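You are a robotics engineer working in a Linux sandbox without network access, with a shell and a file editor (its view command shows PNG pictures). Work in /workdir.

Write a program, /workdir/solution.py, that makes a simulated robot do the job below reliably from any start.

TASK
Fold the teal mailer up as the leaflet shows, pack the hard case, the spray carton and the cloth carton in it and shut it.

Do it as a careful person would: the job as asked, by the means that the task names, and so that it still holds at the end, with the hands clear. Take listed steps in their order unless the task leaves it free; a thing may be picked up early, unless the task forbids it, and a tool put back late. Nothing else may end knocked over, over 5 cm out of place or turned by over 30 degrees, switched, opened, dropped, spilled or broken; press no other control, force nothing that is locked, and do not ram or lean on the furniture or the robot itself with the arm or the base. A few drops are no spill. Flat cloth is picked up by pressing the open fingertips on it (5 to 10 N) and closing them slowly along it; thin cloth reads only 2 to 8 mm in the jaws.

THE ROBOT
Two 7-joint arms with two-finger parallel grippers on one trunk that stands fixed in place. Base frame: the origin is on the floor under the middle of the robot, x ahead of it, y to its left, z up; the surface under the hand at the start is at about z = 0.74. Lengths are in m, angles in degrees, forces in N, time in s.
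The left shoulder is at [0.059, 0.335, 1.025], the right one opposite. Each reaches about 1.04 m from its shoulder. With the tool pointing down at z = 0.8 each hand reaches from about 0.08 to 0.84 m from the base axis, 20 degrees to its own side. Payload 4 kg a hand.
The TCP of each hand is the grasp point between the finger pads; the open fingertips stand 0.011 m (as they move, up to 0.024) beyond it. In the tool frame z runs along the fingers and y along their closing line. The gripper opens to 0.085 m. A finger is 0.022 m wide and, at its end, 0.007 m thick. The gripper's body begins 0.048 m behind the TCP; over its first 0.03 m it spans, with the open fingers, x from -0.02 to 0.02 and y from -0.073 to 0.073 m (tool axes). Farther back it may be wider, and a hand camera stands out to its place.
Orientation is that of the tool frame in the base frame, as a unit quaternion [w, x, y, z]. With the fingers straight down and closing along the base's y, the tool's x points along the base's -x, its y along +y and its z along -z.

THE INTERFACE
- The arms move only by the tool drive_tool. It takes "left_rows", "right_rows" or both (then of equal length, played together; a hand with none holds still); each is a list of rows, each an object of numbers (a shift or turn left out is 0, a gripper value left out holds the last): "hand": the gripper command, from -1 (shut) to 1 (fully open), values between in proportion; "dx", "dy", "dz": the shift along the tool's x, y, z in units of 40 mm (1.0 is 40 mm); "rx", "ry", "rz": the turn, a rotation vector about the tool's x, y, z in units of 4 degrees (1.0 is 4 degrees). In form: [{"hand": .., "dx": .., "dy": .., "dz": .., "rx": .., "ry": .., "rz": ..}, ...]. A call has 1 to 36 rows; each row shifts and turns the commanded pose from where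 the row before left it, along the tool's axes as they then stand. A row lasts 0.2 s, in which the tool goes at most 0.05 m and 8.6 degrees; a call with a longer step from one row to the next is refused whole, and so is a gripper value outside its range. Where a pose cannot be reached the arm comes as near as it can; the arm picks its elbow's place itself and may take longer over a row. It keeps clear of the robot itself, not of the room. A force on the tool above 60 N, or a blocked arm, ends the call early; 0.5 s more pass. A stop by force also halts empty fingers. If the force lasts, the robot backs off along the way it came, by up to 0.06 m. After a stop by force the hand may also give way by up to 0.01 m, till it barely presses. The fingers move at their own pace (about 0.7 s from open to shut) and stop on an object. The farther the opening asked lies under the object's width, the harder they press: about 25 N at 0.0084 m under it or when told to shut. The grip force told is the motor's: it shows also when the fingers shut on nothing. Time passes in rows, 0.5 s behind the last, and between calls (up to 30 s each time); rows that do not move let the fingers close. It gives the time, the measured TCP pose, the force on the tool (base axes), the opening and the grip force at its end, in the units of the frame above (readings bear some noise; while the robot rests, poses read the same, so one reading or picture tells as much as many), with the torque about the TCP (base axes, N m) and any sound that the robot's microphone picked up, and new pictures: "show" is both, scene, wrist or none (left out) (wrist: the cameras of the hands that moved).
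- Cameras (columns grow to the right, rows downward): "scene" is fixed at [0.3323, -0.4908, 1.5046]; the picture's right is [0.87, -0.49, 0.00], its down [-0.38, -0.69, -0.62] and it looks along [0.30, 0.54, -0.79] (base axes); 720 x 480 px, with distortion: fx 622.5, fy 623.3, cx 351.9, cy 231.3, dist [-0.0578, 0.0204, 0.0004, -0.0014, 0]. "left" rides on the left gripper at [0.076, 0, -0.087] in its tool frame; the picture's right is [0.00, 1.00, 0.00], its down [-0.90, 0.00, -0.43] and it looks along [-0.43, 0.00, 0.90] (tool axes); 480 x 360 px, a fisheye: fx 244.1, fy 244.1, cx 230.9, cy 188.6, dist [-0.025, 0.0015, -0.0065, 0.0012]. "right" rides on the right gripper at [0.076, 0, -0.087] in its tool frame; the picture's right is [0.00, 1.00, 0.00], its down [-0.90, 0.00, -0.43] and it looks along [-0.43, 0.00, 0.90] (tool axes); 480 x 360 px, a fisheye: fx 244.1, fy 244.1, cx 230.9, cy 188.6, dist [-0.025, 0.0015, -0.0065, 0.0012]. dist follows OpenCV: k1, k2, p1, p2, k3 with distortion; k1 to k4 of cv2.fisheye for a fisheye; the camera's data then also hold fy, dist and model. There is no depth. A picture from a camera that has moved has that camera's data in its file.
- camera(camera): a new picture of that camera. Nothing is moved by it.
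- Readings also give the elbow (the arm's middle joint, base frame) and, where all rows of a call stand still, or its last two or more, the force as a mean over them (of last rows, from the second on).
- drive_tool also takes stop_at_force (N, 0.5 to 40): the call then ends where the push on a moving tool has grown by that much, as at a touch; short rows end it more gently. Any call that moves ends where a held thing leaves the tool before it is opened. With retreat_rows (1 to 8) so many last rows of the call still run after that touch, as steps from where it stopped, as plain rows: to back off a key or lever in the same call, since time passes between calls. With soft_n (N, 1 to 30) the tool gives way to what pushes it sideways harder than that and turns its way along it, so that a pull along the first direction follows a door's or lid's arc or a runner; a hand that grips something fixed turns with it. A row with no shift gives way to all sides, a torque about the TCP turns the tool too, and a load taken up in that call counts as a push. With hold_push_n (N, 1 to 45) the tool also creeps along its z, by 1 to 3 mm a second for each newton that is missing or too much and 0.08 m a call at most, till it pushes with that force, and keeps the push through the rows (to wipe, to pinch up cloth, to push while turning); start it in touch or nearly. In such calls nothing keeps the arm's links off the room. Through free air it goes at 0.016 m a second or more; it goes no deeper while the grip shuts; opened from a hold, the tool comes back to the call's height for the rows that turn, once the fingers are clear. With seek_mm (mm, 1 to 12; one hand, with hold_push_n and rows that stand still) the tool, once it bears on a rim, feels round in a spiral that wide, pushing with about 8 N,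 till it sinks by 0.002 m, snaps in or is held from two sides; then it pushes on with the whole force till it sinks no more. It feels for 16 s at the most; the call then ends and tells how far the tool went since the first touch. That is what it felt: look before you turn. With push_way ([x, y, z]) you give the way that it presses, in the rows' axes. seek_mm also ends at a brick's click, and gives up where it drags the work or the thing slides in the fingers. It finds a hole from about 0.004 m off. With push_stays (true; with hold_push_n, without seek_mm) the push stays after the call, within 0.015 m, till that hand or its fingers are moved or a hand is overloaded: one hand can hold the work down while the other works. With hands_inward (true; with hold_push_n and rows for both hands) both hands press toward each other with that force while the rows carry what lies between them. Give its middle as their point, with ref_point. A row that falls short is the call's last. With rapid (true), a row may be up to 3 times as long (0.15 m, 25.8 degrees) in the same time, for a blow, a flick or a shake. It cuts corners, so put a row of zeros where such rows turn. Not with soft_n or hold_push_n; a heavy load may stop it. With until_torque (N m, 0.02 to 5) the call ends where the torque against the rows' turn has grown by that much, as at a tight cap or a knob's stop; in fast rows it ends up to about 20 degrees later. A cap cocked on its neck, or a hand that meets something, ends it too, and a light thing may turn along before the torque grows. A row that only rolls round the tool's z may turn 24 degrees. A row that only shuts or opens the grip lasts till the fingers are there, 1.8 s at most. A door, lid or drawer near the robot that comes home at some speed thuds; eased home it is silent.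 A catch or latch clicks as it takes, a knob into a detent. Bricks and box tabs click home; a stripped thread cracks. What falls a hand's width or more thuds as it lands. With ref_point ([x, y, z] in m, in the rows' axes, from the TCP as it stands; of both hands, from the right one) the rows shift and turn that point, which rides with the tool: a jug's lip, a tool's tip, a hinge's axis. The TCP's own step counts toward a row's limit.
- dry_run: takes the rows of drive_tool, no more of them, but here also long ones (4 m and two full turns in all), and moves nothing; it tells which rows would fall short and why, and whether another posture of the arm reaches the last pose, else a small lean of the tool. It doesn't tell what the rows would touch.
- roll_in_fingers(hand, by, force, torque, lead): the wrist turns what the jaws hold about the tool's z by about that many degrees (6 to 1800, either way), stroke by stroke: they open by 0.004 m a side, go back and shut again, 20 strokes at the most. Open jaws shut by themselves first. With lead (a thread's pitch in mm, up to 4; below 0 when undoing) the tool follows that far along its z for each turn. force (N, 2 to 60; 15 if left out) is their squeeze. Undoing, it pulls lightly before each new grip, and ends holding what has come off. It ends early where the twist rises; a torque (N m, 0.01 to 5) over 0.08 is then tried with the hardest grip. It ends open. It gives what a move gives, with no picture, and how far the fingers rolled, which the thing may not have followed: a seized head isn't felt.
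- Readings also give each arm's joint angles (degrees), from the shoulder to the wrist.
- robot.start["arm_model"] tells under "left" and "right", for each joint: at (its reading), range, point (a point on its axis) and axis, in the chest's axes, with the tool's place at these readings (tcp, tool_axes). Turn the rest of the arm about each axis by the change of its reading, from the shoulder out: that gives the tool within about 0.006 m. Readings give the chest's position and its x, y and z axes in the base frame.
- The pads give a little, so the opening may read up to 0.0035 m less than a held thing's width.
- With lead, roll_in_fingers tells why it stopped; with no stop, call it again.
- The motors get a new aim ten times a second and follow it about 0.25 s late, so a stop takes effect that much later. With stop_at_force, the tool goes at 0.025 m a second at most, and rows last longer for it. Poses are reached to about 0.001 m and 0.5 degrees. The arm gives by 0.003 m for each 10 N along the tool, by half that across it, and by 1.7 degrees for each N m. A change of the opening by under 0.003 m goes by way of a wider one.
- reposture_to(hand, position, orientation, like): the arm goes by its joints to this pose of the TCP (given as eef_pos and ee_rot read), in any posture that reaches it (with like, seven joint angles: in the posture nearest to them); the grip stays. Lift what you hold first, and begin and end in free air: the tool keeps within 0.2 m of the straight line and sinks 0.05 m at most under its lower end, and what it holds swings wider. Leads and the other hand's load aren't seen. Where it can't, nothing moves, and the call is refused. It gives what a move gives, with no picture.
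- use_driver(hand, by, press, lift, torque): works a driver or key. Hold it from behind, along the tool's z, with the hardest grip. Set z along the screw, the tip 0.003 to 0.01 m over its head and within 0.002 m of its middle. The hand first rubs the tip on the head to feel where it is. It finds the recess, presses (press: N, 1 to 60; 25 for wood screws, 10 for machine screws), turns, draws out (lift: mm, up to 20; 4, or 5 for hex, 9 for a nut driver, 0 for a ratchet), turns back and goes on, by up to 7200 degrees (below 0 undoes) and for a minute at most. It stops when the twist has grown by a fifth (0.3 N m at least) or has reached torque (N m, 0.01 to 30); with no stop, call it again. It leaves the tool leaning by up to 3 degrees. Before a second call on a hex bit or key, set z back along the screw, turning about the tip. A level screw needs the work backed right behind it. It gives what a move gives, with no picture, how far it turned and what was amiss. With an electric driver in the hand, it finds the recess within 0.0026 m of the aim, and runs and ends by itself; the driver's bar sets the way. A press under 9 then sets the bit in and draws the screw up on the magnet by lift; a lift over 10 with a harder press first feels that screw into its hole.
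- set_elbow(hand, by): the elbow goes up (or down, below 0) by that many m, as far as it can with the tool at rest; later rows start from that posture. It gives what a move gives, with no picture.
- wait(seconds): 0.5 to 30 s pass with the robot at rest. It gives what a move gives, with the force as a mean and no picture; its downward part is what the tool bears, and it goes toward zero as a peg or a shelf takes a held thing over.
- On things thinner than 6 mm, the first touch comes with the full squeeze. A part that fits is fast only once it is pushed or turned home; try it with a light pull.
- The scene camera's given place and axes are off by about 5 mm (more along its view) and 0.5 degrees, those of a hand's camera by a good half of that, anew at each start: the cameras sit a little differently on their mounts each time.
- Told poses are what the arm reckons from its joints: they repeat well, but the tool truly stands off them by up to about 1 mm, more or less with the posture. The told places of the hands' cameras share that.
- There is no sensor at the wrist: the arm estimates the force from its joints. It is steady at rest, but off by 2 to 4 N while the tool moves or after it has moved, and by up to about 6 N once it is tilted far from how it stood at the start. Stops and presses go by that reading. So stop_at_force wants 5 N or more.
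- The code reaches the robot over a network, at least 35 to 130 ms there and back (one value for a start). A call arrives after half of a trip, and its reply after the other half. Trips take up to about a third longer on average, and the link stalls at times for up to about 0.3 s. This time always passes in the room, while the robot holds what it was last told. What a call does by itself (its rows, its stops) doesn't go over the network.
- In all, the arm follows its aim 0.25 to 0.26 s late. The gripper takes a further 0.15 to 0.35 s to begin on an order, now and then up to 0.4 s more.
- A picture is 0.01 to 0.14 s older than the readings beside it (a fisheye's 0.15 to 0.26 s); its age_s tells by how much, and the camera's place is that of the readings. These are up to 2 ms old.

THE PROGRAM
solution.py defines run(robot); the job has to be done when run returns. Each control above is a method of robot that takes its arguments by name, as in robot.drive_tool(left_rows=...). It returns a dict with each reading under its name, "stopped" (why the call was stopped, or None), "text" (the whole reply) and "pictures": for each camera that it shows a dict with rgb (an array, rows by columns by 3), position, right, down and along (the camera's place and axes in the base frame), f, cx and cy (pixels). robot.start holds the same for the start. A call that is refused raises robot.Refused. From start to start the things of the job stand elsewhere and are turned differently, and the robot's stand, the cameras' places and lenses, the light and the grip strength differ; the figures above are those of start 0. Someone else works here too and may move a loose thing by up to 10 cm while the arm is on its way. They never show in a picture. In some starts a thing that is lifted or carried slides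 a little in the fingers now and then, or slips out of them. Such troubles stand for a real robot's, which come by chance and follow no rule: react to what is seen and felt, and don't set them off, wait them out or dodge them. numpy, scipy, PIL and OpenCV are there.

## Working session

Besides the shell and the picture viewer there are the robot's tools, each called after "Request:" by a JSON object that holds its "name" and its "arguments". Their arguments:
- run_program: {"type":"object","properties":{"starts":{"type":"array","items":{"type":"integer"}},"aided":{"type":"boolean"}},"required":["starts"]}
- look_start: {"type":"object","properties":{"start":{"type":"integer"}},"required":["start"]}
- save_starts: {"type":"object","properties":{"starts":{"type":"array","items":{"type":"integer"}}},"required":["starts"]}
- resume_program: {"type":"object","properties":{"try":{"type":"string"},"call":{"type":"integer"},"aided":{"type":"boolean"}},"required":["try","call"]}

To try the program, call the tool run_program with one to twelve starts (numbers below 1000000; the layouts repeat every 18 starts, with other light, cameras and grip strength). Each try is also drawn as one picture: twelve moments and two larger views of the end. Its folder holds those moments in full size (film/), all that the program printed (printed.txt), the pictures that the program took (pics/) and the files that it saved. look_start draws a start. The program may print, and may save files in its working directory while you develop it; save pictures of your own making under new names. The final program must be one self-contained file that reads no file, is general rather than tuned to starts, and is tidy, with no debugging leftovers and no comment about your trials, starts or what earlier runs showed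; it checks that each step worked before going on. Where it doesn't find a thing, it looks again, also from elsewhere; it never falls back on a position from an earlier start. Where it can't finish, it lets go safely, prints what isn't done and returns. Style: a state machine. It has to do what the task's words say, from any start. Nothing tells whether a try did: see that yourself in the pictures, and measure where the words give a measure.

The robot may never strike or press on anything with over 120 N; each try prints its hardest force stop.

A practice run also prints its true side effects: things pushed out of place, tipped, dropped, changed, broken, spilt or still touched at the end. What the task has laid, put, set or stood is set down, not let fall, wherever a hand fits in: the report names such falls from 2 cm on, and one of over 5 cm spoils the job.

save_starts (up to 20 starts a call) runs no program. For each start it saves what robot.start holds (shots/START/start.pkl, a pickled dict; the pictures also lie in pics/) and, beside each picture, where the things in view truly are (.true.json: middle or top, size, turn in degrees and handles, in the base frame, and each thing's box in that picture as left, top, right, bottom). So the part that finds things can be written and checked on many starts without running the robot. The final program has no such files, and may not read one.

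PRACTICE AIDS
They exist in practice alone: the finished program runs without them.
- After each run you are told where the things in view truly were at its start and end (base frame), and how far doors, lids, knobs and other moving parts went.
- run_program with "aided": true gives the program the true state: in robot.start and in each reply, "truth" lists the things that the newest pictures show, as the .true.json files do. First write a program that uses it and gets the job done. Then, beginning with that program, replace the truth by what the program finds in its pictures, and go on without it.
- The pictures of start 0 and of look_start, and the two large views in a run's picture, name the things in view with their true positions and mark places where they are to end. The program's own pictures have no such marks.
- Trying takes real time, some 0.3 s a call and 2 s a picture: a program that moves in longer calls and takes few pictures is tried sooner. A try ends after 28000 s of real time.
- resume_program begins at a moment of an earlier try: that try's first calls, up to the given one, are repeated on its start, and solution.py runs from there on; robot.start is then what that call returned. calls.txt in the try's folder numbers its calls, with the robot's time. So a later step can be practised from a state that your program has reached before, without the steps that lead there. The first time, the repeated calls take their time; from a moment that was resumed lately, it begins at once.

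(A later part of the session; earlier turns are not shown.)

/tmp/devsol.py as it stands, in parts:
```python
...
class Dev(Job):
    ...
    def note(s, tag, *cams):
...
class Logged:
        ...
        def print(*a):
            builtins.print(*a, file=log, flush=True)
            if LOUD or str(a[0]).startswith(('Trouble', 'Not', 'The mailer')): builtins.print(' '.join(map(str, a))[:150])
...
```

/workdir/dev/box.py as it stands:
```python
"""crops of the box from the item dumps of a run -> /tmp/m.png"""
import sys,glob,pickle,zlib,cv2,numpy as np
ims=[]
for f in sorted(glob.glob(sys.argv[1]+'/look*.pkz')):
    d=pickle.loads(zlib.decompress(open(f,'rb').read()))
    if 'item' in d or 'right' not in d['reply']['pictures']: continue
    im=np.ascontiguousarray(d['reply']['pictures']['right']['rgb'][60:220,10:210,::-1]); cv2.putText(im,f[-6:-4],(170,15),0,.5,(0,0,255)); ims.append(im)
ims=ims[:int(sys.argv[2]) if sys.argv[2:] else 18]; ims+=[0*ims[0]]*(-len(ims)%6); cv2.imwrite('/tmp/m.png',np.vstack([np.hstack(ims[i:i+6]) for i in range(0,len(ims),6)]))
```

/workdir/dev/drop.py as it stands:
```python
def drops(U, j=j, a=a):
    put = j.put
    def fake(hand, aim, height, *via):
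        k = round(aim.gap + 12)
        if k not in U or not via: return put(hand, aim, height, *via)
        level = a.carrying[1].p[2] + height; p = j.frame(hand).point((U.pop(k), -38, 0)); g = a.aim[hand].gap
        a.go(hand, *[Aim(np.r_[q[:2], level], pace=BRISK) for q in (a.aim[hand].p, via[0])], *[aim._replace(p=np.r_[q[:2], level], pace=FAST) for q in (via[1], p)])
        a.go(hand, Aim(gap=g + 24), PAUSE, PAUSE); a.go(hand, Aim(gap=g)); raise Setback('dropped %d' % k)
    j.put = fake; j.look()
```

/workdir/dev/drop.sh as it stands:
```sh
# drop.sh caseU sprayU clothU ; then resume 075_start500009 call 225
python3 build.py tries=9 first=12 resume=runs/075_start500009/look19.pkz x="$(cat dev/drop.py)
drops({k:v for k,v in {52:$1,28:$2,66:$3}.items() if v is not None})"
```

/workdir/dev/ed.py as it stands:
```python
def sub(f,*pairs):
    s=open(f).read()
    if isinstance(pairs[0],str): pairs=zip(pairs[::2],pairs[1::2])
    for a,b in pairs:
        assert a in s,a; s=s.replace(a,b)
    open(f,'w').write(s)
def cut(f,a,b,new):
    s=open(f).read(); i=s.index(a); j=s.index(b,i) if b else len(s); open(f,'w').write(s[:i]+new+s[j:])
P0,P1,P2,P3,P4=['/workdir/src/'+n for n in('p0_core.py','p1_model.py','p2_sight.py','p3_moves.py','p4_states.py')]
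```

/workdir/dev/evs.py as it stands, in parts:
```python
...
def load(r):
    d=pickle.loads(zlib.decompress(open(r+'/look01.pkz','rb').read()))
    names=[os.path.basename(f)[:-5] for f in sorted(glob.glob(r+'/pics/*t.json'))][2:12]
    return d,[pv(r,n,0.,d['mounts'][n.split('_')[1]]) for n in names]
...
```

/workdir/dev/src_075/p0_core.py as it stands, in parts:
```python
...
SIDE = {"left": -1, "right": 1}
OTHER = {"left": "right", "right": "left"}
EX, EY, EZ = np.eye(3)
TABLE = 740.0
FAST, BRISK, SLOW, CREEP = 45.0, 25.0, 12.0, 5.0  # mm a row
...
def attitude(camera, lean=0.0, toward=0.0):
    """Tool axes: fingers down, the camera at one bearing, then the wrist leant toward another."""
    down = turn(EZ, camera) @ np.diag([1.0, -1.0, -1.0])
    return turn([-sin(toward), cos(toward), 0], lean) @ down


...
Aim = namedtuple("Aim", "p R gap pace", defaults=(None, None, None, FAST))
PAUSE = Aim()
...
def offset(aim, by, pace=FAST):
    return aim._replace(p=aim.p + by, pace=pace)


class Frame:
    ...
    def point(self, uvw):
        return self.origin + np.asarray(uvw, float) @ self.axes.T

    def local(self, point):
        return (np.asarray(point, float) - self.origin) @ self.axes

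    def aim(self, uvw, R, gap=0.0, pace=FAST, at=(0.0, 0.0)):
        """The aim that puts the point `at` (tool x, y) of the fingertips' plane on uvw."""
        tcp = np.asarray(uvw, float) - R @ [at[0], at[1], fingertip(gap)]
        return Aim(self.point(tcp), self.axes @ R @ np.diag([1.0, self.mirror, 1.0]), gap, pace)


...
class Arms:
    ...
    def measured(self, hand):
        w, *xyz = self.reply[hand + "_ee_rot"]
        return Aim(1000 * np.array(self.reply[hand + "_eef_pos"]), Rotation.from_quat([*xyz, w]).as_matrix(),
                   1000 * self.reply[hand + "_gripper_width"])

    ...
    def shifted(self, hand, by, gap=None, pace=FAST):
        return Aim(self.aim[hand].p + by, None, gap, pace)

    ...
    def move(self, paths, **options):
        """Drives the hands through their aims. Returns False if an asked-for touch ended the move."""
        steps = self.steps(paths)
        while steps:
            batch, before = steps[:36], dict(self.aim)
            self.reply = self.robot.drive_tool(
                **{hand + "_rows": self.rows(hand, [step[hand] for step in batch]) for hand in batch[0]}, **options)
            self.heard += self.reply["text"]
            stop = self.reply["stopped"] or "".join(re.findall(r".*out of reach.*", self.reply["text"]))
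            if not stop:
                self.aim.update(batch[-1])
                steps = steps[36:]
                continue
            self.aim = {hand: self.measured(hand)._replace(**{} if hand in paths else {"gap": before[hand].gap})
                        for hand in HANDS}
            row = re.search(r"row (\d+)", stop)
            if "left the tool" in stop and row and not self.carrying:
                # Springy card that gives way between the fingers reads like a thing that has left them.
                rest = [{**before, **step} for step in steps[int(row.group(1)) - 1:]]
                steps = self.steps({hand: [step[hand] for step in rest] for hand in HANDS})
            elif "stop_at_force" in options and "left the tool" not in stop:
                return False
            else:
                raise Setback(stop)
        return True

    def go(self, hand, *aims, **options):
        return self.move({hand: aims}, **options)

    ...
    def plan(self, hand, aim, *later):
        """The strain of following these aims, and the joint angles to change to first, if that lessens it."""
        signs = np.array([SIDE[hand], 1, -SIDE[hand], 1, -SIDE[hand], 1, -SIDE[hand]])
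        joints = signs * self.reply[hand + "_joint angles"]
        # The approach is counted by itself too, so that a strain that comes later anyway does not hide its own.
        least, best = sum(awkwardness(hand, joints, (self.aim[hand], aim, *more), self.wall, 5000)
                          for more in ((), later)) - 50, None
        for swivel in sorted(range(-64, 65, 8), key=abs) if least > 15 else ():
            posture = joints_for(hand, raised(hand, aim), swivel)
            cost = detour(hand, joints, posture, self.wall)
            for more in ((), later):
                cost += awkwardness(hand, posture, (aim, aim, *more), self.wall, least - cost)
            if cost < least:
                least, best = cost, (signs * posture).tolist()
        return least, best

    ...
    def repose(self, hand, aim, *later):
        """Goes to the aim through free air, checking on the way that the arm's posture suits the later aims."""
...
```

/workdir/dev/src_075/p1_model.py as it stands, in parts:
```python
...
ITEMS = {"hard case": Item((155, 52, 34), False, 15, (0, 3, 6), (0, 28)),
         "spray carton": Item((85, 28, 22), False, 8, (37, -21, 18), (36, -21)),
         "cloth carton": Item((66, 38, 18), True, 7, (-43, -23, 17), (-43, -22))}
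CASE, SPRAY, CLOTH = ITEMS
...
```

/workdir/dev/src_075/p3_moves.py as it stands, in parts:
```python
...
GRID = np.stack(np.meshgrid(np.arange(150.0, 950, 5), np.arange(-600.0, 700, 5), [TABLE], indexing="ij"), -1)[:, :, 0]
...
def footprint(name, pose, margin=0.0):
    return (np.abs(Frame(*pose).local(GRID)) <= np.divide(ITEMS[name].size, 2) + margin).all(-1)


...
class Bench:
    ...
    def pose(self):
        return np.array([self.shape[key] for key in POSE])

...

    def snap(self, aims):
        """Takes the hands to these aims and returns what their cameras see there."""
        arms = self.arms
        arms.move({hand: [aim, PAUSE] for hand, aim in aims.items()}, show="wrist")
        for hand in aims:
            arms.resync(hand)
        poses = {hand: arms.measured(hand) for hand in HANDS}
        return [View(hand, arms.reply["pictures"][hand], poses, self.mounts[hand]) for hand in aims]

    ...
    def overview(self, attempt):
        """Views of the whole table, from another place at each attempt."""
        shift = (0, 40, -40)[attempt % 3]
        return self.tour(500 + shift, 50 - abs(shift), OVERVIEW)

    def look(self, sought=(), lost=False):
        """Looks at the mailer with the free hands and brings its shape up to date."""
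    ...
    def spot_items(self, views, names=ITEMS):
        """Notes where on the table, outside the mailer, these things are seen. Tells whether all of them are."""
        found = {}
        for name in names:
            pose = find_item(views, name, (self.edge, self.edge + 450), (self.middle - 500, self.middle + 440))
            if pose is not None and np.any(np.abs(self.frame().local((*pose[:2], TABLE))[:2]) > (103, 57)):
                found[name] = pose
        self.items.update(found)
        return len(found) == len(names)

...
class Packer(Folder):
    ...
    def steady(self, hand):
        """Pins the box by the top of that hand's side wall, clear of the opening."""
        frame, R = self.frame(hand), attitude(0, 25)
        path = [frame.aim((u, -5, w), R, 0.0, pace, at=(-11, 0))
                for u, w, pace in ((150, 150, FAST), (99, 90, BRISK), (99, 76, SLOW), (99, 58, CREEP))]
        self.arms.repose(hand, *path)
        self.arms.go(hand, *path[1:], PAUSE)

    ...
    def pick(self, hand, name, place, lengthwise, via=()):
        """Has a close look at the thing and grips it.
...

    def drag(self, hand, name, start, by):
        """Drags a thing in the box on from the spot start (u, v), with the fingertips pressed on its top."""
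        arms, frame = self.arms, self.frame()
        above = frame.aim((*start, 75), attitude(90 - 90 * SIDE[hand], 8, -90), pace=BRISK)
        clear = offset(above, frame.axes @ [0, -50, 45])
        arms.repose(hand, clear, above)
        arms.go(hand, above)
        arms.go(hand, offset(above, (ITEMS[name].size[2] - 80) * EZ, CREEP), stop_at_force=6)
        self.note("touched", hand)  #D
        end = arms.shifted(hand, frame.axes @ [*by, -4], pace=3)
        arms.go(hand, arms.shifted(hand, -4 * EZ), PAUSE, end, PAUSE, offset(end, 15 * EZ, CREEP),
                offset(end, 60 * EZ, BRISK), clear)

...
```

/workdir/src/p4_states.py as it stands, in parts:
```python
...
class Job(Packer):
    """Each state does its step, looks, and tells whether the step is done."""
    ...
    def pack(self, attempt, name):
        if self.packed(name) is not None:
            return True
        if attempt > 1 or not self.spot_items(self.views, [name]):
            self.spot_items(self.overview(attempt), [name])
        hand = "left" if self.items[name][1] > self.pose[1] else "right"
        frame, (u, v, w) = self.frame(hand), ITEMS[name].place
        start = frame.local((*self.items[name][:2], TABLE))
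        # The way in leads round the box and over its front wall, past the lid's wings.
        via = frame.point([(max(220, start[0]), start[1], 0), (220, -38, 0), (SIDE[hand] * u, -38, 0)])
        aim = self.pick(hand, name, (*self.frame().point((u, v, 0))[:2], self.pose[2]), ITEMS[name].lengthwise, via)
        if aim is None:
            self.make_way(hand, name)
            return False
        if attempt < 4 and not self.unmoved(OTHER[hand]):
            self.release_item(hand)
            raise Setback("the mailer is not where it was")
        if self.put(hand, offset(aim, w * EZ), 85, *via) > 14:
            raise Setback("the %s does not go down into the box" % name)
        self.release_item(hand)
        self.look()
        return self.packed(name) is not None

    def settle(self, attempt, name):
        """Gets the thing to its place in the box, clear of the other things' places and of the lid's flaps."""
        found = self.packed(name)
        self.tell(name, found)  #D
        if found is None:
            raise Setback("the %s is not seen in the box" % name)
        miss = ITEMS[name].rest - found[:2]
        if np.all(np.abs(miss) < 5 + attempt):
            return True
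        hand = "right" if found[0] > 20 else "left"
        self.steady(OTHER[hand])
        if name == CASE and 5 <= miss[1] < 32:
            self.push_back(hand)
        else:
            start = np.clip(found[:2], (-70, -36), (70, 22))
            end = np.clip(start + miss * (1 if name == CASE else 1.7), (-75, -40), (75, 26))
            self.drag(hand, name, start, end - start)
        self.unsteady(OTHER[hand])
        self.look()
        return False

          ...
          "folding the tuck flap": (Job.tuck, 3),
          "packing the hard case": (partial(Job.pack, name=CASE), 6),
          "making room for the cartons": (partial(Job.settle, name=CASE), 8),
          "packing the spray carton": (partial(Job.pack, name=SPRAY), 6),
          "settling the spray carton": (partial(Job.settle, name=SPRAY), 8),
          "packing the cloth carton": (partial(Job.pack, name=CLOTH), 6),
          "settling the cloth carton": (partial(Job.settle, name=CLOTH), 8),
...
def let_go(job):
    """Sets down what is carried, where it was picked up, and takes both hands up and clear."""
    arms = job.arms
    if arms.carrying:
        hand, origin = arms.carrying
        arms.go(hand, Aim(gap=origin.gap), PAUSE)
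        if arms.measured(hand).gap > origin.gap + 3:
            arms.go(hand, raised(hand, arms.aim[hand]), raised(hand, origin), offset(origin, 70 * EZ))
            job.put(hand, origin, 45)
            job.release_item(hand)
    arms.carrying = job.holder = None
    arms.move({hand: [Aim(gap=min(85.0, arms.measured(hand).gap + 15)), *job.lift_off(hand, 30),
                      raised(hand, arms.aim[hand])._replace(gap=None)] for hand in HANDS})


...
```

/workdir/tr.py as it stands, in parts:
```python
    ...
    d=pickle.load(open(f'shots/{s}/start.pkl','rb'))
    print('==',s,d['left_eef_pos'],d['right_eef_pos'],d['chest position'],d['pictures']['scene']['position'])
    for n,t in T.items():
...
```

View /tmp/m.png

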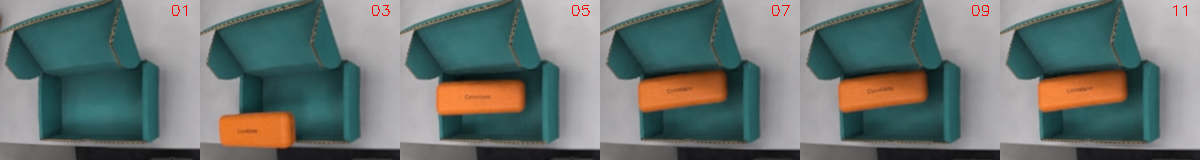

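```bash
cd /workdir && python3 - <<'E'
import sys; sys.path.insert(0,'dev')
from ed import *
sub(P4,'''        hand = "right" if found[0] > 20 else "left"
        self.steady(OTHER[hand])
        if name == CASE and''','''        may_lean = abs(found[0]) + ITEMS[name].size[0] / 2 > 89 and attempt % 2 == 0
        hand = "right" if found[0] > (0 if may_lean else 20) else "left"
        self.steady(OTHER[hand])
        if may_lean:
            self.tip_in(hand, np.clip(found[1], -25, 10))
        elif name == CASE and''')
sub(P3,'''    def drag(self''','''    def tip_in(self, hand, v):
        """Runs the fingers in over that hand's side wall and down its inside, to lay flat what leans on it."""
        arms, frame, R = self.arms, self.frame(hand), attitude(0, 15, -90)
        path = [frame.aim((u, v, w), R, 0.0, pace) for u, w, pace in ((200, 160, FAST), (200, 70, BRISK), (82, 70, SLOW))]
        arms.repose(hand, *path)
        arms.go(hand, *path[1:], PAUSE)
        arms.go(hand, offset(path[-1], -40 * EZ, CREEP), stop_at_force=12)
        self.note("tipped in", hand)  #D
        arms.go(hand, path[-1], offset(path[-1], frame.axes @ [0, -30, 60], BRISK))

    def drag(self''')
E
sh dev/drop.sh 60 85 30
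```

```text
(no output)
```

Request:
{"name": "resume_program", "arguments": {"try": "076_start500009", "call": 225, "aided": true}}

```text
start 500009: the program ran to its end; ended at 919 s after 115 calls; force stops 0; side effects: spray carton was let fall 4 cm into its place; picture: runs/077_start500009/film.png
truly, at the start (base frame, m): teal mailer middle [0.579, 0.064, 0.741], turned -109.0 degrees; hard case middle [0.646, 0.355, 0.757], turned 3.0 degrees; teal mailer inside top [0.583, 0.063, 0.743], turned -109.0 degrees; spray carton middle [0.446, -0.168, 0.751], turned -41.0 degrees; cloth carton middle [0.551, -0.232, 0.749], turned -42.0 degrees; teal mailer right inner wall middle [0.513, -0.129, 0.741], turned to 0.0 degrees (shut 90.0, open 0.0); teal mailer right wall top middle [0.524, -0.096, 0.741], turned to 0.0 degrees (shut 90.0, open 0.0); teal mailer front wall middle [0.496, 0.093, 0.741], turned to 0.0 degrees (shut 90.0, open 0.0); teal mailer right front ear middle [0.457, -0.026, 0.741], turned to -0.0 degrees (shut 90.0, open 0.0); teal mailer left front ear middle [0.538, 0.211, 0.741], turned to -0.0 degrees (shut 90.0, open 0.0); teal mailer right outer wall middle [0.535, -0.063, 0.741], turned to -0.0 degrees (shut 90.0, open 0.0); teal mailer right back ear middle [0.62, -0.082, 0.741], turned to 0.0 degrees (shut 90.0, open 0.0); teal mailer left outer wall middle [0.623, 0.192, 0.741], turned to -0.0 degrees (shut 90.0, open 0.0); teal mailer left wall top middle [0.635, 0.225, 0.741], turned to 0.0 degrees (shut 90.0, open 0.0); teal mailer left inner wall middle [0.646, 0.257, 0.741], turned to 0.0 degrees (shut 90.0, open 0.0); teal mailer back wall middle [0.663, 0.035, 0.741], turned to -0.0 degrees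 (shut 90.0, open 0.0)
truly, at the end (base frame, m): teal mailer middle [0.476, -0.017, 0.741], turned -90.0 degrees; hard case middle [0.504, -0.009, 0.769], turned -85.0 degrees; teal mailer inside top [0.48, -0.017, 0.743], turned -90.0 degrees; spray carton middle [0.441, -0.089, 0.785], turned -89.0 degrees; cloth carton middle [0.645, -0.233, 0.749], turned 1.0 degrees; hand nut middle [0.623, -0.49, 0.878], turned -90.0 degrees; clamp flange middle [0.623, -0.49, 0.859], turned -90.0 degrees; new wheel middle [0.623, -0.49, 0.84], turned -90.0 degrees; teal mailer left lid wing middle [0.546, 0.074, 0.863], turned to 93.5 degrees (shut 90.0, open 0.0); polishing wheel middle [0.623, -0.49, 0.812], turned -90.0 degrees; teal mailer left wall top middle [0.476, 0.084, 0.805], turned to 89.8 degrees (shut 90.0, open 0.0); roughing wheel middle [0.623, -0.49, 0.784], turned -90.0 degrees; teal mailer tuck flap middle [0.58, -0.016, 0.92], turned to 64.9 degrees (shut 90.0, open 0.0); teal mailer left outer wall middle [0.476, 0.087, 0.773], turned to 89.5 degrees (shut 90.0, open 0.0); teal mailer right lid wing middle [0.546, -0.108, 0.864], turned to 90.9 degrees (shut 90.0, open 0.0); teal mailer right wall top middle [0.476, -0.117, 0.805], turned to 90.2 degrees (shut 90.0, open 0.0)
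truly, parts that move: teal mailer right inner wall turns from 90 (shut) to 0 (open) degrees: 0 at the start, 0 to 89.1 on the way, 89.1 at the end; teal mailer right wall top turns from 90 (shut) to 0 (open) degrees: 0 at the start, 0 to 90.3 on the way, 90.2 at the end; teal mailer front wall turns from 90 (shut) to 0 (open) degrees: 0 at the start, 0 to 89.1 on the way, 88.8 at the end; teal mailer right front ear turns from 90 (shut) to 0 (open) degrees: -0 at the start, -0 to 90 on the way, 89.5 at the end; teal mailer left front ear turns from 90 (shut) to 0 (open) degrees: -0 at the start, -0 to 89.5 on the way, 89.5 at the end; teal mailer right outer wall turns from 90 (shut) to 0 (open) degrees: -0 at the start, -0 to 90.4 on the way, 89.5 at the end; teal mailer right back ear turns from 90 (shut) to 0 (open) degrees: 0 at the start, 0 to 90 on the way, 89.5 at the end; teal mailer left outer wall turns from 90 (shut) to 0 (open) degrees: -0 at the start, -0 to 89.5 on the way, 89.5 at the end
Trouble while packing the hard case: dropped 52
Trouble while packing the spray carton: dropped 28
Trouble while packing the spray carton: the spray carton is not where it was
Trouble while packing the spray carton: the spray carton is not where it was
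Trouble while packing the spray carton: the spray carton is not where it was
Trouble while packing the spray carton: the spray carton is not where it was
Trouble while packing the spray carton: the spray carton is not where it was
Not done: packing the spray carton; settling the spray carton; packing the cloth carton; settling the cloth carton; settling the hard case; shutting t
```

```bash
cd /workdir && grep -v "^look\|^repose\|^==\|clearance\|unmoved\|  lid" runs/077_start500009/log.txt | cut -c1-100 | head -40; python3 dev/box.py runs/077_start500009 18
```

```text
  hard case s0.90 [644.5 354.    2. ] err [-1.5 -1.  -1. ] 
Trouble while packing the hard case: dropped 52
  trouble FW89 LBE90 L-30 BW87
  hard case s0.44 [-42.2 -44.8   9.8]
  hard case s0.58 [ -0.1 -26.    9.9]
  hard case s0.56 [ 2.1 29.  -3.2]
  spray carton s0.82 [ 444.5 -346.    90. ] err [-0.5 -2.   0. ] 
Trouble while packing the spray carton: dropped 28
  trouble RBE90
Trouble while packing the spray carton: the spray carton is not where it was
Trouble while packing the spray carton: the spray carton is not where it was
Trouble while packing the spray carton: the spray carton is not where it was
Trouble while packing the spray carton: the spray carton is not where it was
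Trouble while packing the spray carton: the spray carton is not where it was
Not done: packing the spray carton; settling the spray carton; packing the cloth carton; settling th
```

View /tmp/m.png

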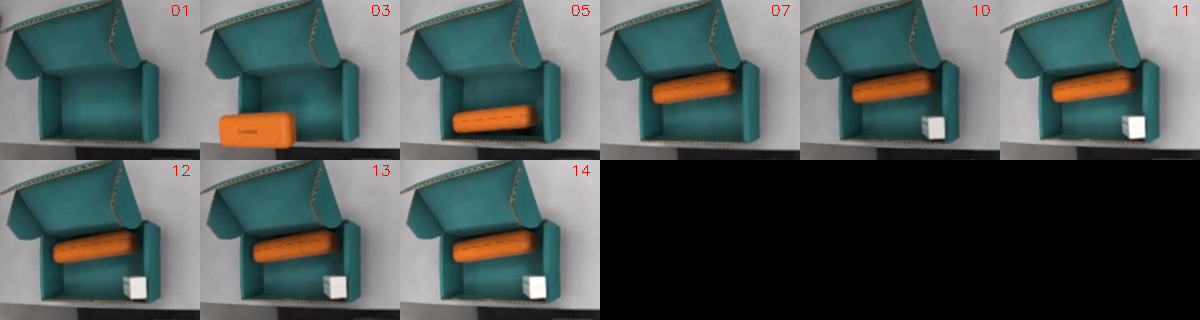

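```bash
cd /workdir && sh dev/drop.sh 130 50 30
```

```text
(no output)
```

Request:
{"name": "resume_program", "arguments": {"try": "076_start500009", "call": 225, "aided": true}}

```text
start 500009: the program ran to its end; ended at 891 s after 95 calls; force stops 0; side effects: none; picture: runs/078_start500009/film.png
truly, at the start (base frame, m): teal mailer middle [0.579, 0.064, 0.741], turned -109.0 degrees; hard case middle [0.646, 0.355, 0.757], turned 3.0 degrees; teal mailer inside top [0.583, 0.063, 0.743], turned -109.0 degrees; spray carton middle [0.446, -0.168, 0.751], turned -41.0 degrees; cloth carton middle [0.551, -0.232, 0.749], turned -42.0 degrees; teal mailer right inner wall middle [0.513, -0.129, 0.741], turned to 0.0 degrees (shut 90.0, open 0.0); teal mailer right wall top middle [0.524, -0.096, 0.741], turned to 0.0 degrees (shut 90.0, open 0.0); teal mailer front wall middle [0.496, 0.093, 0.741], turned to 0.0 degrees (shut 90.0, open 0.0); teal mailer right front ear middle [0.457, -0.026, 0.741], turned to -0.0 degrees (shut 90.0, open 0.0); teal mailer left front ear middle [0.538, 0.211, 0.741], turned to -0.0 degrees (shut 90.0, open 0.0); teal mailer right outer wall middle [0.535, -0.063, 0.741], turned to -0.0 degrees (shut 90.0, open 0.0); teal mailer right back ear middle [0.62, -0.082, 0.741], turned to 0.0 degrees (shut 90.0, open 0.0); teal mailer left outer wall middle [0.623, 0.192, 0.741], turned to -0.0 degrees (shut 90.0, open 0.0); teal mailer left wall top middle [0.635, 0.225, 0.741], turned to 0.0 degrees (shut 90.0, open 0.0); teal mailer left inner wall middle [0.646, 0.257, 0.741], turned to 0.0 degrees (shut 90.0, open 0.0); teal mailer back wall middle [0.663, 0.035, 0.741], turned to -0.0 degrees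 (shut 90.0, open 0.0)
truly, at the end (base frame, m): teal mailer middle [0.474, -0.107, 0.741], turned -90.0 degrees; hard case middle [0.443, 0.162, 0.757], turned -88.0 degrees; teal mailer inside top [0.478, -0.107, 0.743], turned -90.0 degrees; spray carton middle [0.445, -0.344, 0.751], turned -90.0 degrees; cloth carton middle [0.645, -0.233, 0.749], turned 1.0 degrees; teal mailer right lid wing middle [0.544, -0.199, 0.864], turned to 90.9 degrees (shut 90.0, open 0.0); teal mailer right wall top middle [0.474, -0.208, 0.805], turned to 90.3 degrees (shut 90.0, open 0.0); teal mailer left lid wing middle [0.544, -0.017, 0.864], turned to 93.5 degrees (shut 90.0, open 0.0); teal mailer tuck flap middle [0.578, -0.107, 0.92], turned to 64.9 degrees (shut 90.0, open 0.0); teal mailer left wall top middle [0.474, -0.007, 0.805], turned to 89.3 degrees (shut 90.0, open 0.0); teal mailer right front ear middle [0.442, -0.207, 0.772], turned to 89.5 degrees (shut 90.0, open 0.0); teal mailer right outer wall middle [0.474, -0.211, 0.773], turned to 89.5 degrees (shut 90.0, open 0.0); teal mailer right inner wall middle [0.474, -0.204, 0.773], turned to 89.1 degrees (shut 90.0, open 0.0); teal mailer right back ear middle [0.507, -0.207, 0.773], turned to 89.5 degrees (shut 90.0, open 0.0); teal mailer left front ear middle [0.442, -0.007, 0.772], turned to 89.5 degrees (shut 90.0, open 0.0); teal mailer left outer wall middle [0.474, -0.004, 0.773], turned to 89.5 degrees (shut 90.0, open 0.0)
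truly, parts that move: teal mailer right inner wall turns from 90 (shut) to 0 (open) degrees: 0 at the start, 0 to 89.1 on the way, 89.1 at the end; teal mailer right wall top turns from 90 (shut) to 0 (open) degrees: 0 at the start, 0 to 90.3 on the way, 90.3 at the end; teal mailer front wall turns from 90 (shut) to 0 (open) degrees: 0 at the start, 0 to 89.1 on the way, 88.8 at the end; teal mailer right front ear turns from 90 (shut) to 0 (open) degrees: -0 at the start, -0 to 89.5 on the way, 89.5 at the end; teal mailer left front ear turns from 90 (shut) to 0 (open) degrees: -0 at the start, -0 to 90.1 on the way, 89.5 at the end; teal mailer right outer wall turns from 90 (shut) to 0 (open) degrees: -0 at the start, -0 to 89.5 on the way, 89.5 at the end; teal mailer right back ear turns from 90 (shut) to 0 (open) degrees: 0 at the start, 0 to 89.5 on the way, 89.5 at the end; teal mailer left outer wall turns from 90 (shut) to 0 (open) degrees: -0 at the start, -0 to 90.4 on the way, 89.5 at the end
Trouble while packing the hard case: dropped 52
Trouble while packing the hard case: the hard case is not in the fingers
Trouble while packing the hard case: the hard case is not in the fingers
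Trouble while packing the hard case: the hard case is not in the fingers
Trouble while packing the hard case: the hard case is not in the fingers
Not done: packing the hard case; making room for the cartons; packing the spray carton; settling the spray carton; packing the cloth carton; settling
```

```bash
cd /workdir && grep -v "^look\|^repose\|^==\|clearance\|unmoved\|  lid\|rouble" runs/078_start500009/log.txt | cut -c1-100 | head -30; python3 dev/box.py runs/078_start500009 18
```

```text
  hard case s0.90 [645.5 354.    2. ] err [-0.5 -1.  -1. ] 
  hard case s0.67 [444.5 144.   98. ] err [ 5.5 -5.   8. ] tilt28
  hard case s0.68 [451.5 146.  100. ] err [ 5.5 -5.  10. ] tilt28
  hard case s0.68 [449.5 149.   84. ] err [-4.5 -4.  -8. ] tilt27
  hard case s0.68 [442.5 152.   83. ] err [-5.5 -4.  -7. ] tilt26
  hard case s0.48 [441.5 108.   68. ] err [  0.5 -50.  -21. ] tilt26
Not done: packing the hard case; making room for the cartons; packing the spray carton; settling the
```

View /tmp/m.png

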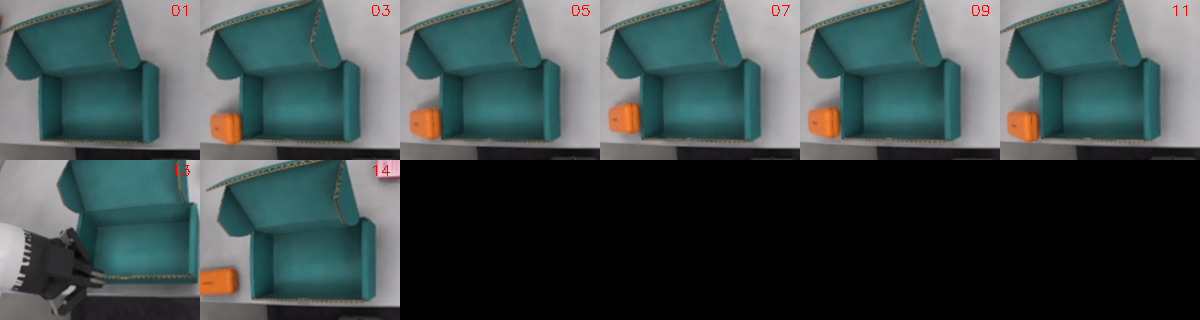

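```bash
cd /workdir && python3 - <<'E'
import sys; sys.path.insert(0,'dev')
from ed import *
sub(P3,'''            if pose is not None and np.any(np.abs(self.frame().local((*pose[:2], TABLE))[:2]) > (103, 57)):''','''            if pose is not None and not self.covers((*pose[:2], TABLE)):''',
'''    def snap(self''','''    def covers(self, points):
        """Which of these points of the table lie under the mailer's floor."""
        return (np.abs(self.frame().local(points)[..., :2]) < (103, 57)).all(-1)

    def snap(self''',
'''        path = [frame.aim((u, v, w), R, 0.0, pace) for u, w, pace in ((200, 160''','''        path = [frame.aim((u, v, w), R, 0.0, pace)
                for u, w, pace in ((200, 160''')
sub(P4,'''        aim = self.pick(hand, name, (*self.frame().point((u, v, 0))[:2], self.pose[2]), ITEMS[name].lengthwise, via)
''','''        place = *self.frame().point((u, v, 0))[:2], self.pose[2]
        against_box = (footprint(name, self.items[name], 8) & self.covers(GRID)).any()
        aim = None if against_box else self.pick(hand, name, place, ITEMS[name].lengthwise, via)
''','(partial(Job.pack, name=CASE), 6)','(partial(Job.pack, name=CASE), 8)','(partial(Job.pack, name=SPRAY), 6)','(partial(Job.pack, name=SPRAY), 8)','(partial(Job.pack, name=CLOTH), 6)','(partial(Job.pack, name=CLOTH), 8)')
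E
sh dev/drop.sh 130 50 30
```

```text
(no output)
```

Request:
{"name": "resume_program", "arguments": {"try": "076_start500009", "call": 225, "aided": true}}

```text
start 500009: the program ran to its end; ended at 805 s after 83 calls; force stops 0; side effects: mo case is still touched; picture: runs/079_start500009/film.png
truly, at the start (base frame, m): teal mailer middle [0.579, 0.064, 0.741], turned -109.0 degrees; hard case middle [0.646, 0.355, 0.757], turned 3.0 degrees; teal mailer inside top [0.583, 0.063, 0.743], turned -109.0 degrees; spray carton middle [0.446, -0.168, 0.751], turned -41.0 degrees; cloth carton middle [0.551, -0.232, 0.749], turned -42.0 degrees; teal mailer right inner wall middle [0.513, -0.129, 0.741], turned to 0.0 degrees (shut 90.0, open 0.0); teal mailer right wall top middle [0.524, -0.096, 0.741], turned to 0.0 degrees (shut 90.0, open 0.0); teal mailer front wall middle [0.496, 0.093, 0.741], turned to 0.0 degrees (shut 90.0, open 0.0); teal mailer right front ear middle [0.457, -0.026, 0.741], turned to -0.0 degrees (shut 90.0, open 0.0); teal mailer left front ear middle [0.538, 0.211, 0.741], turned to -0.0 degrees (shut 90.0, open 0.0); teal mailer right outer wall middle [0.535, -0.063, 0.741], turned to -0.0 degrees (shut 90.0, open 0.0); teal mailer right back ear middle [0.62, -0.082, 0.741], turned to 0.0 degrees (shut 90.0, open 0.0); teal mailer left outer wall middle [0.623, 0.192, 0.741], turned to -0.0 degrees (shut 90.0, open 0.0); teal mailer left wall top middle [0.635, 0.225, 0.741], turned to 0.0 degrees (shut 90.0, open 0.0); teal mailer left inner wall middle [0.646, 0.257, 0.741], turned to 0.0 degrees (shut 90.0, open 0.0); teal mailer back wall middle [0.663, 0.035, 0.741], turned to -0.0 degrees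 (shut 90.0, open 0.0)
truly, at the end (base frame, m): teal mailer middle [0.474, -0.106, 0.741], turned -90.0 degrees; hard case middle [0.434, -0.054, 0.847], turned -90.0 degrees; teal mailer inside top [0.478, -0.106, 0.743], turned -90.0 degrees; spray carton middle [0.445, -0.344, 0.751], turned -90.0 degrees; cloth carton middle [0.645, -0.233, 0.749], turned 1.0 degrees; teal mailer left wall top middle [0.474, -0.005, 0.805], turned to 89.7 degrees (shut 90.0, open 0.0); teal mailer front wall middle [0.417, -0.106, 0.773], turned to 89.1 degrees (shut 90.0, open 0.0); teal mailer left inner wall middle [0.474, -0.009, 0.774], turned to 89.6 degrees (shut 90.0, open 0.0); teal mailer left outer wall middle [0.474, -0.002, 0.773], turned to 89.5 degrees (shut 90.0, open 0.0); teal mailer left lid wing middle [0.544, -0.015, 0.863], turned to 93.5 degrees (shut 90.0, open 0.0); teal mailer left back ear middle [0.506, -0.005, 0.773], turned to 89.5 degrees (shut 90.0, open 0.0); teal mailer lid middle [0.563, -0.105, 0.85], turned to -30.5 degrees (shut 90.0, open 0.0); teal mailer back wall middle [0.532, -0.105, 0.773], turned to 87.4 degrees (shut 90.0, open 0.0); teal mailer tuck flap middle [0.578, -0.105, 0.92], turned to 64.9 degrees (shut 90.0, open 0.0); teal mailer right wall top middle [0.475, -0.206, 0.805], turned to 90.3 degrees (shut 90.0, open 0.0); teal mailer right lid wing middle [0.544, -0.197, 0.864], turned to 91.0 degrees (shut 90.0, open 0.0)
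truly, parts that move: teal mailer right inner wall turns from 90 (shut) to 0 (open) degrees: 0 at the start, 0 to 89 on the way, 89 at the end; teal mailer right wall top turns from 90 (shut) to 0 (open) degrees: 0 at the start, 0 to 90.3 on the way, 90.3 at the end; teal mailer front wall turns from 90 (shut) to 0 (open) degrees: 0 at the start, 0 to 89.1 on the way, 89.1 at the end; teal mailer right front ear turns from 90 (shut) to 0 (open) degrees: -0 at the start, -0 to 89.5 on the way, 89.5 at the end; teal mailer left front ear turns from 90 (shut) to 0 (open) degrees: -0 at the start, -0 to 89.5 on the way, 89.5 at the end; teal mailer right outer wall turns from 90 (shut) to 0 (open) degrees: -0 at the start, -0 to 89.5 on the way, 89.5 at the end; teal mailer right back ear turns from 90 (shut) to 0 (open) degrees: 0 at the start, 0 to 89.5 on the way, 89.5 at the end; teal mailer left outer wall turns from 90 (shut) to 0 (open) degrees: -0 at the start, -0 to 89.5 on the way, 89.5 at the end
Trouble while packing the hard case: dropped 52
Trouble while packing the hard case: left hand out of reach, approached as far as the arm can: row 11 (row 11: the arm would meet the other arm; short
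Trouble while packing the hard case: left hand out of reach, approached as far as the arm can: row 10 (row 10: the arm would meet the other arm; short
Trouble while packing the hard case: left hand out of reach, approached as far as the arm can: row 1 (row 1: the arm would meet the other arm; short b
Trouble while packing the hard case: left hand out of reach, approached as far as the arm can: row 1 (row 1: the arm would meet the other arm; short b
Trouble while packing the hard case: left hand out of reach, approached as far as the arm can: row 1 (row 1: the arm would meet the other arm; short b
Trouble while packing the hard case: left hand out of reach, approached as far as the arm can: row 1 (row 1: the arm would meet the other arm; short b
Trouble while packing the hard case: left hand out of reach, approached as far as the arm can: row 1 (row 1: the arm would meet the other arm; short b
Trouble while packing the hard case: left hand out of reach, approached as far as the arm can: row 1 (row 1: the arm would meet the other arm; short b
Not done: packing the hard case; making room for the cartons; packing the spray carton; settling the spray carton; packing the cloth carton; settling
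```

```bash
cd /workdir && grep -v "^look\|^repose\|^==\|clearance\|unmoved\|  lid\|rouble" runs/079_start500009/log.txt | cut -c1-100 | head -30; python3 dev/box.py runs/079_start500009 18
```

```text
  hard case s0.90 [645.5 354.    2. ] err [-0.5 -1.  -1. ] 
  hard case s0.93 [436.5 141.   89. ] err [-1.5  1.   0. ] 
  hard case s0.93 [434.5 142.   89. ] err [-1.5  1.   0. ] 
Not done: packing the hard case; making room for the cartons; packing the spray carton; settling the
```

View /tmp/m.png

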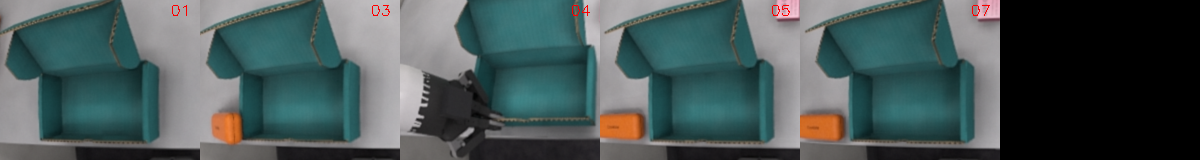

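```bash
cd /workdir && cat > dev/cl.py <<'E'
import pickle
def calls(r):
    f=open(r+'/calls.pkl','rb')
    while True:
        try: yield pickle.load(f)
        except EOFError: return
E
python3 - <<'E'
import sys,re,glob,numpy as np; sys.path.insert(0,'dev')
from cl import *
from scipy.spatial.transform import Rotation as Ro
def cam(r,h):
    w,*x=r[h+'_ee_rot']; R=Ro.from_quat([*x,w]).as_matrix(); return round(np.degrees(np.arctan2(R[1,0],R[0,0])))
m=lambda v:[round(1000*x) for x in v]
k=0
for n,a,r in calls('runs/079_start500009'):
    if 'out of reach' in r['text'] and k<2:
        k+=1; print(re.findall(r'.*out of reach.*',r['text'])[0][60:260])
        for h in('left','right'): print(h,m(r[h+'_eef_pos']),cam(r,h),m(r[h+'_elbow']),r[h+'_joint angles'])
for d in sorted(glob.glob('runs/07[35]_*')):
    L=[r for n,a,r in calls(d) if 48<1000*r['left_gripper_width']<53 and r['left_finger_force']>10 and r['t']>600]
    r=L[-1]; print(d[14:],cam(r,'left'),m(np.subtract(r['left_eef_pos'],r['right_eef_pos']))[1],end='; ')
E
grep -n "hh" dev/dry.py | cut -c1-260; ls runs/079_start500009/film | tail -3
```

```text
w 11 (row 11: the arm would meet the other arm; short by 0.039 m and 0.0 degrees)
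left [435, -68, 865] -90 [289, 161, 1335] [37.6, 42.8, -15.8, 79.8, 12.2, 58.9, 34.0]
right [424, -180, 1084] 0 [77, -332, 1445] [11.7, 2.5, -16.8, 99.1, 8.6, 65.7, -31.1]
w 10 (row 10: the arm would meet the other arm; short by 0.01 m and 0.0 degrees)
left [434, -53, 865] -90 [309, 188, 1333] [30.9, 43.3, -25.9, 82.1, 20.6, 59.3, 28.5]
right [464, -140, 1083] 0 [120, -299, 1440] [31.5, 9.2, 1.4, 91.5, 8.0, 66.5, -32.6]
54 -90 205; 56 -90 206; 57 -90 205; 59 -90 205; 60 -90 206; 61 -90 205; 63 90 188; 65 -90 205; 100023 -90 206; 100041 -90 205; 200007 90 186; 200009 -90 205; 300009 -90 205; 300011 -90 205; 400005 90 185; 400007 -90 206; 500001 -90 205; 500009 -90 205; 600005 -90 205; 600019 90 205; 09_803s.png
10_805s.png
11_805s.png
```

```bash
cd /workdir && python3 - <<'E'
import sys; sys.path.insert(0,'dev')
from ed import *
sub(P4,'''            self.spot_items(self.overview(attempt), [name])
        hand =''','''            self.spot_items(self.overview(attempt), [name])
            self.look()  # which also puts the hands on either side of the box
        hand =''',
'''        arms.go(hand, Aim(gap=origin.gap), PAUSE)
''','''        apart = arms.aim["left"].p[1] - arms.aim["right"].p[1]
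        arms.go(OTHER[hand], arms.shifted(OTHER[hand], SIDE[hand] * max(0, 220 - apart) * EY))
        arms.go(hand, Aim(gap=origin.gap), PAUSE)
''')
E
sh dev/drop.sh 130 50 30
```

```text
(no output)
```

Request:
{"name": "resume_program", "arguments": {"try": "076_start500009", "call": 225, "aided": true}}

```text
start 500009: the program ran to its end; ended at 1151 s after 220 calls; force stops 0; side effects: none; picture: runs/080_start500009/film.png
truly, at the start (base frame, m): teal mailer middle [0.579, 0.064, 0.741], turned -109.0 degrees; hard case middle [0.646, 0.355, 0.757], turned 3.0 degrees; teal mailer inside top [0.583, 0.063, 0.743], turned -109.0 degrees; spray carton middle [0.446, -0.168, 0.751], turned -41.0 degrees; cloth carton middle [0.551, -0.232, 0.749], turned -42.0 degrees; teal mailer right inner wall middle [0.513, -0.129, 0.741], turned to 0.0 degrees (shut 90.0, open 0.0); teal mailer right wall top middle [0.524, -0.096, 0.741], turned to 0.0 degrees (shut 90.0, open 0.0); teal mailer front wall middle [0.496, 0.093, 0.741], turned to 0.0 degrees (shut 90.0, open 0.0); teal mailer right front ear middle [0.457, -0.026, 0.741], turned to -0.0 degrees (shut 90.0, open 0.0); teal mailer left front ear middle [0.538, 0.211, 0.741], turned to -0.0 degrees (shut 90.0, open 0.0); teal mailer right outer wall middle [0.535, -0.063, 0.741], turned to -0.0 degrees (shut 90.0, open 0.0); teal mailer right back ear middle [0.62, -0.082, 0.741], turned to 0.0 degrees (shut 90.0, open 0.0); teal mailer left outer wall middle [0.623, 0.192, 0.741], turned to -0.0 degrees (shut 90.0, open 0.0); teal mailer left wall top middle [0.635, 0.225, 0.741], turned to 0.0 degrees (shut 90.0, open 0.0); teal mailer left inner wall middle [0.646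, 0.257, 0.741], turned to 0.0 degrees (shut 90.0, open 0.0); teal mailer back wall middle [0.663, 0.035, 0.741], turned to -0.0 degrees (shut 90.0, open 0.0)
truly, at the end (base frame, m): teal mailer right wall top middle [0.471, -0.118, 0.805], turned to 89.9 degrees (shut 90.0, open 0.0); teal mailer left wall top middle [0.479, 0.083, 0.805], turned to 89.5 degrees (shut 90.0, open 0.0); teal mailer right lid wing middle [0.473, -0.109, 0.779], turned to 90.8 degrees (shut 90.0, open 0.0); teal mailer right outer wall middle [0.471, -0.121, 0.773], turned to 89.6 degrees (shut 90.0, open 0.0); teal mailer left outer wall middle [0.479, 0.086, 0.773], turned to 89.6 degrees (shut 90.0, open 0.0); teal mailer left lid wing middle [0.48, 0.073, 0.779], turned to 93.4 degrees (shut 90.0, open 0.0); teal mailer right inner wall middle [0.472, -0.114, 0.774], turned to 89.4 degrees (shut 90.0, open 0.0); teal mailer left inner wall middle [0.479, 0.079, 0.774], turned to 89.9 degrees (shut 90.0, open 0.0); teal mailer lid middle [0.476, -0.017, 0.802], turned to 91.2 degrees (shut 90.0, open 0.0); teal mailer front wall middle [0.418, -0.015, 0.773], turned to 89.2 degrees (shut 90.0, open 0.0); teal mailer tuck flap middle [0.421, -0.015, 0.772], turned to 88.4 degrees (shut 90.0, open 0.0); teal mailer back wall middle [0.531, -0.02, 0.773], turned to 91.2 degrees (shut 90.0, open 0.0); hand nut middle [0.623, -0.49, 0.878], turned -90.0 degrees; clamp flange middle [0.623, -0.49, 0.859], turned -90.0 degrees; new wheel middle [0.623, -0.49, 0.84], turned -90.0 degrees; worn wheel middle [0.678, -0.345, 0.754], turned -50.0 degrees
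truly, parts that move: teal mailer right inner wall turns from 90 (shut) to 0 (open) degrees: 0 at the start, 0 to 89.4 on the way, 89.4 at the end; teal mailer right wall top turns from 90 (shut) to 0 (open) degrees: 0 at the start, 0 to 90.3 on the way, 89.9 at the end; teal mailer front wall turns from 90 (shut) to 0 (open) degrees: 0 at the start, 0 to 89.2 on the way, 89.2 at the end; teal mailer right front ear turns from 90 (shut) to 0 (open) degrees: -0 at the start, -0 to 90 on the way, 89.5 at the end; teal mailer left front ear turns from 90 (shut) to 0 (open) degrees: -0 at the start, -0 to 90.6 on the way, 89.5 at the end; teal mailer right outer wall turns from 90 (shut) to 0 (open) degrees: -0 at the start, -0 to 90.4 on the way, 89.6 at the end; teal mailer right back ear turns from 90 (shut) to 0 (open) degrees: 0 at the start, 0 to 90 on the way, 89.5 at the end; teal mailer left outer wall turns from 90 (shut) to 0 (open) degrees: -0 at the start, -0 to 90.4 on the way, 89.6 at the end
Trouble while packing the hard case: dropped 52
Trouble while packing the spray carton: dropped 28
Trouble while packing the cloth carton: dropped 66
The mailer is folded, packed and shut.
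```

```bash
cd /workdir && grep -v "^look\|^repose\|^==\|clearance\|unmoved\|  lid\|rouble" runs/080_start500009/log.txt | cut -c1-100 | head -30; python3 dev/box.py runs/080_start500009 24
```

```text
  hard case s0.91 [644.5 354.    2. ] err [-1.5 -1.  -1. ] 
  hard case s0.92 [435.5 142.   89. ] err [-1.5  1.  -1. ] 
  hard case s0.83 [ 2.   1.  -0.2]
  pushed R e[-1,0,9] g0.0 
  hard case s0.83 [ 1.1 26.  -0.2]
  spray carton s0.80 [ 444.5 -345.    90. ] err [-0.5 -1.   0. ] 
  spray carton s0.71 [ 45.9 -39.2  -1.2]
  spray carton s0.72 [ 39.6 -37.5  -0.7]
  spray carton s0.75 [ 39.6 -36.4   0.4]
  spray carton s0.77 [ 38.7 -31.4  -1.6]
  touched FW88
  spray carton s0.75 [ 35.8 -18.3  -1.5]
  cloth carton s0.86 [ 644.5 -234.     1. ] err [-0.5 -1.   0. ] 
  cloth carton s0.43 [ 30.9 -37.1  23.9]
  cloth carton s0.52 [-41.1 -20.8   3.7]
  hard case s0.81 [ 1.1 27.   0.7]
  front pushed L e[0,-3,0] g0.0 R e[0,3,6] g72.7 FW89 x476 yaw-92
The mailer is folded, packed and shut.
```

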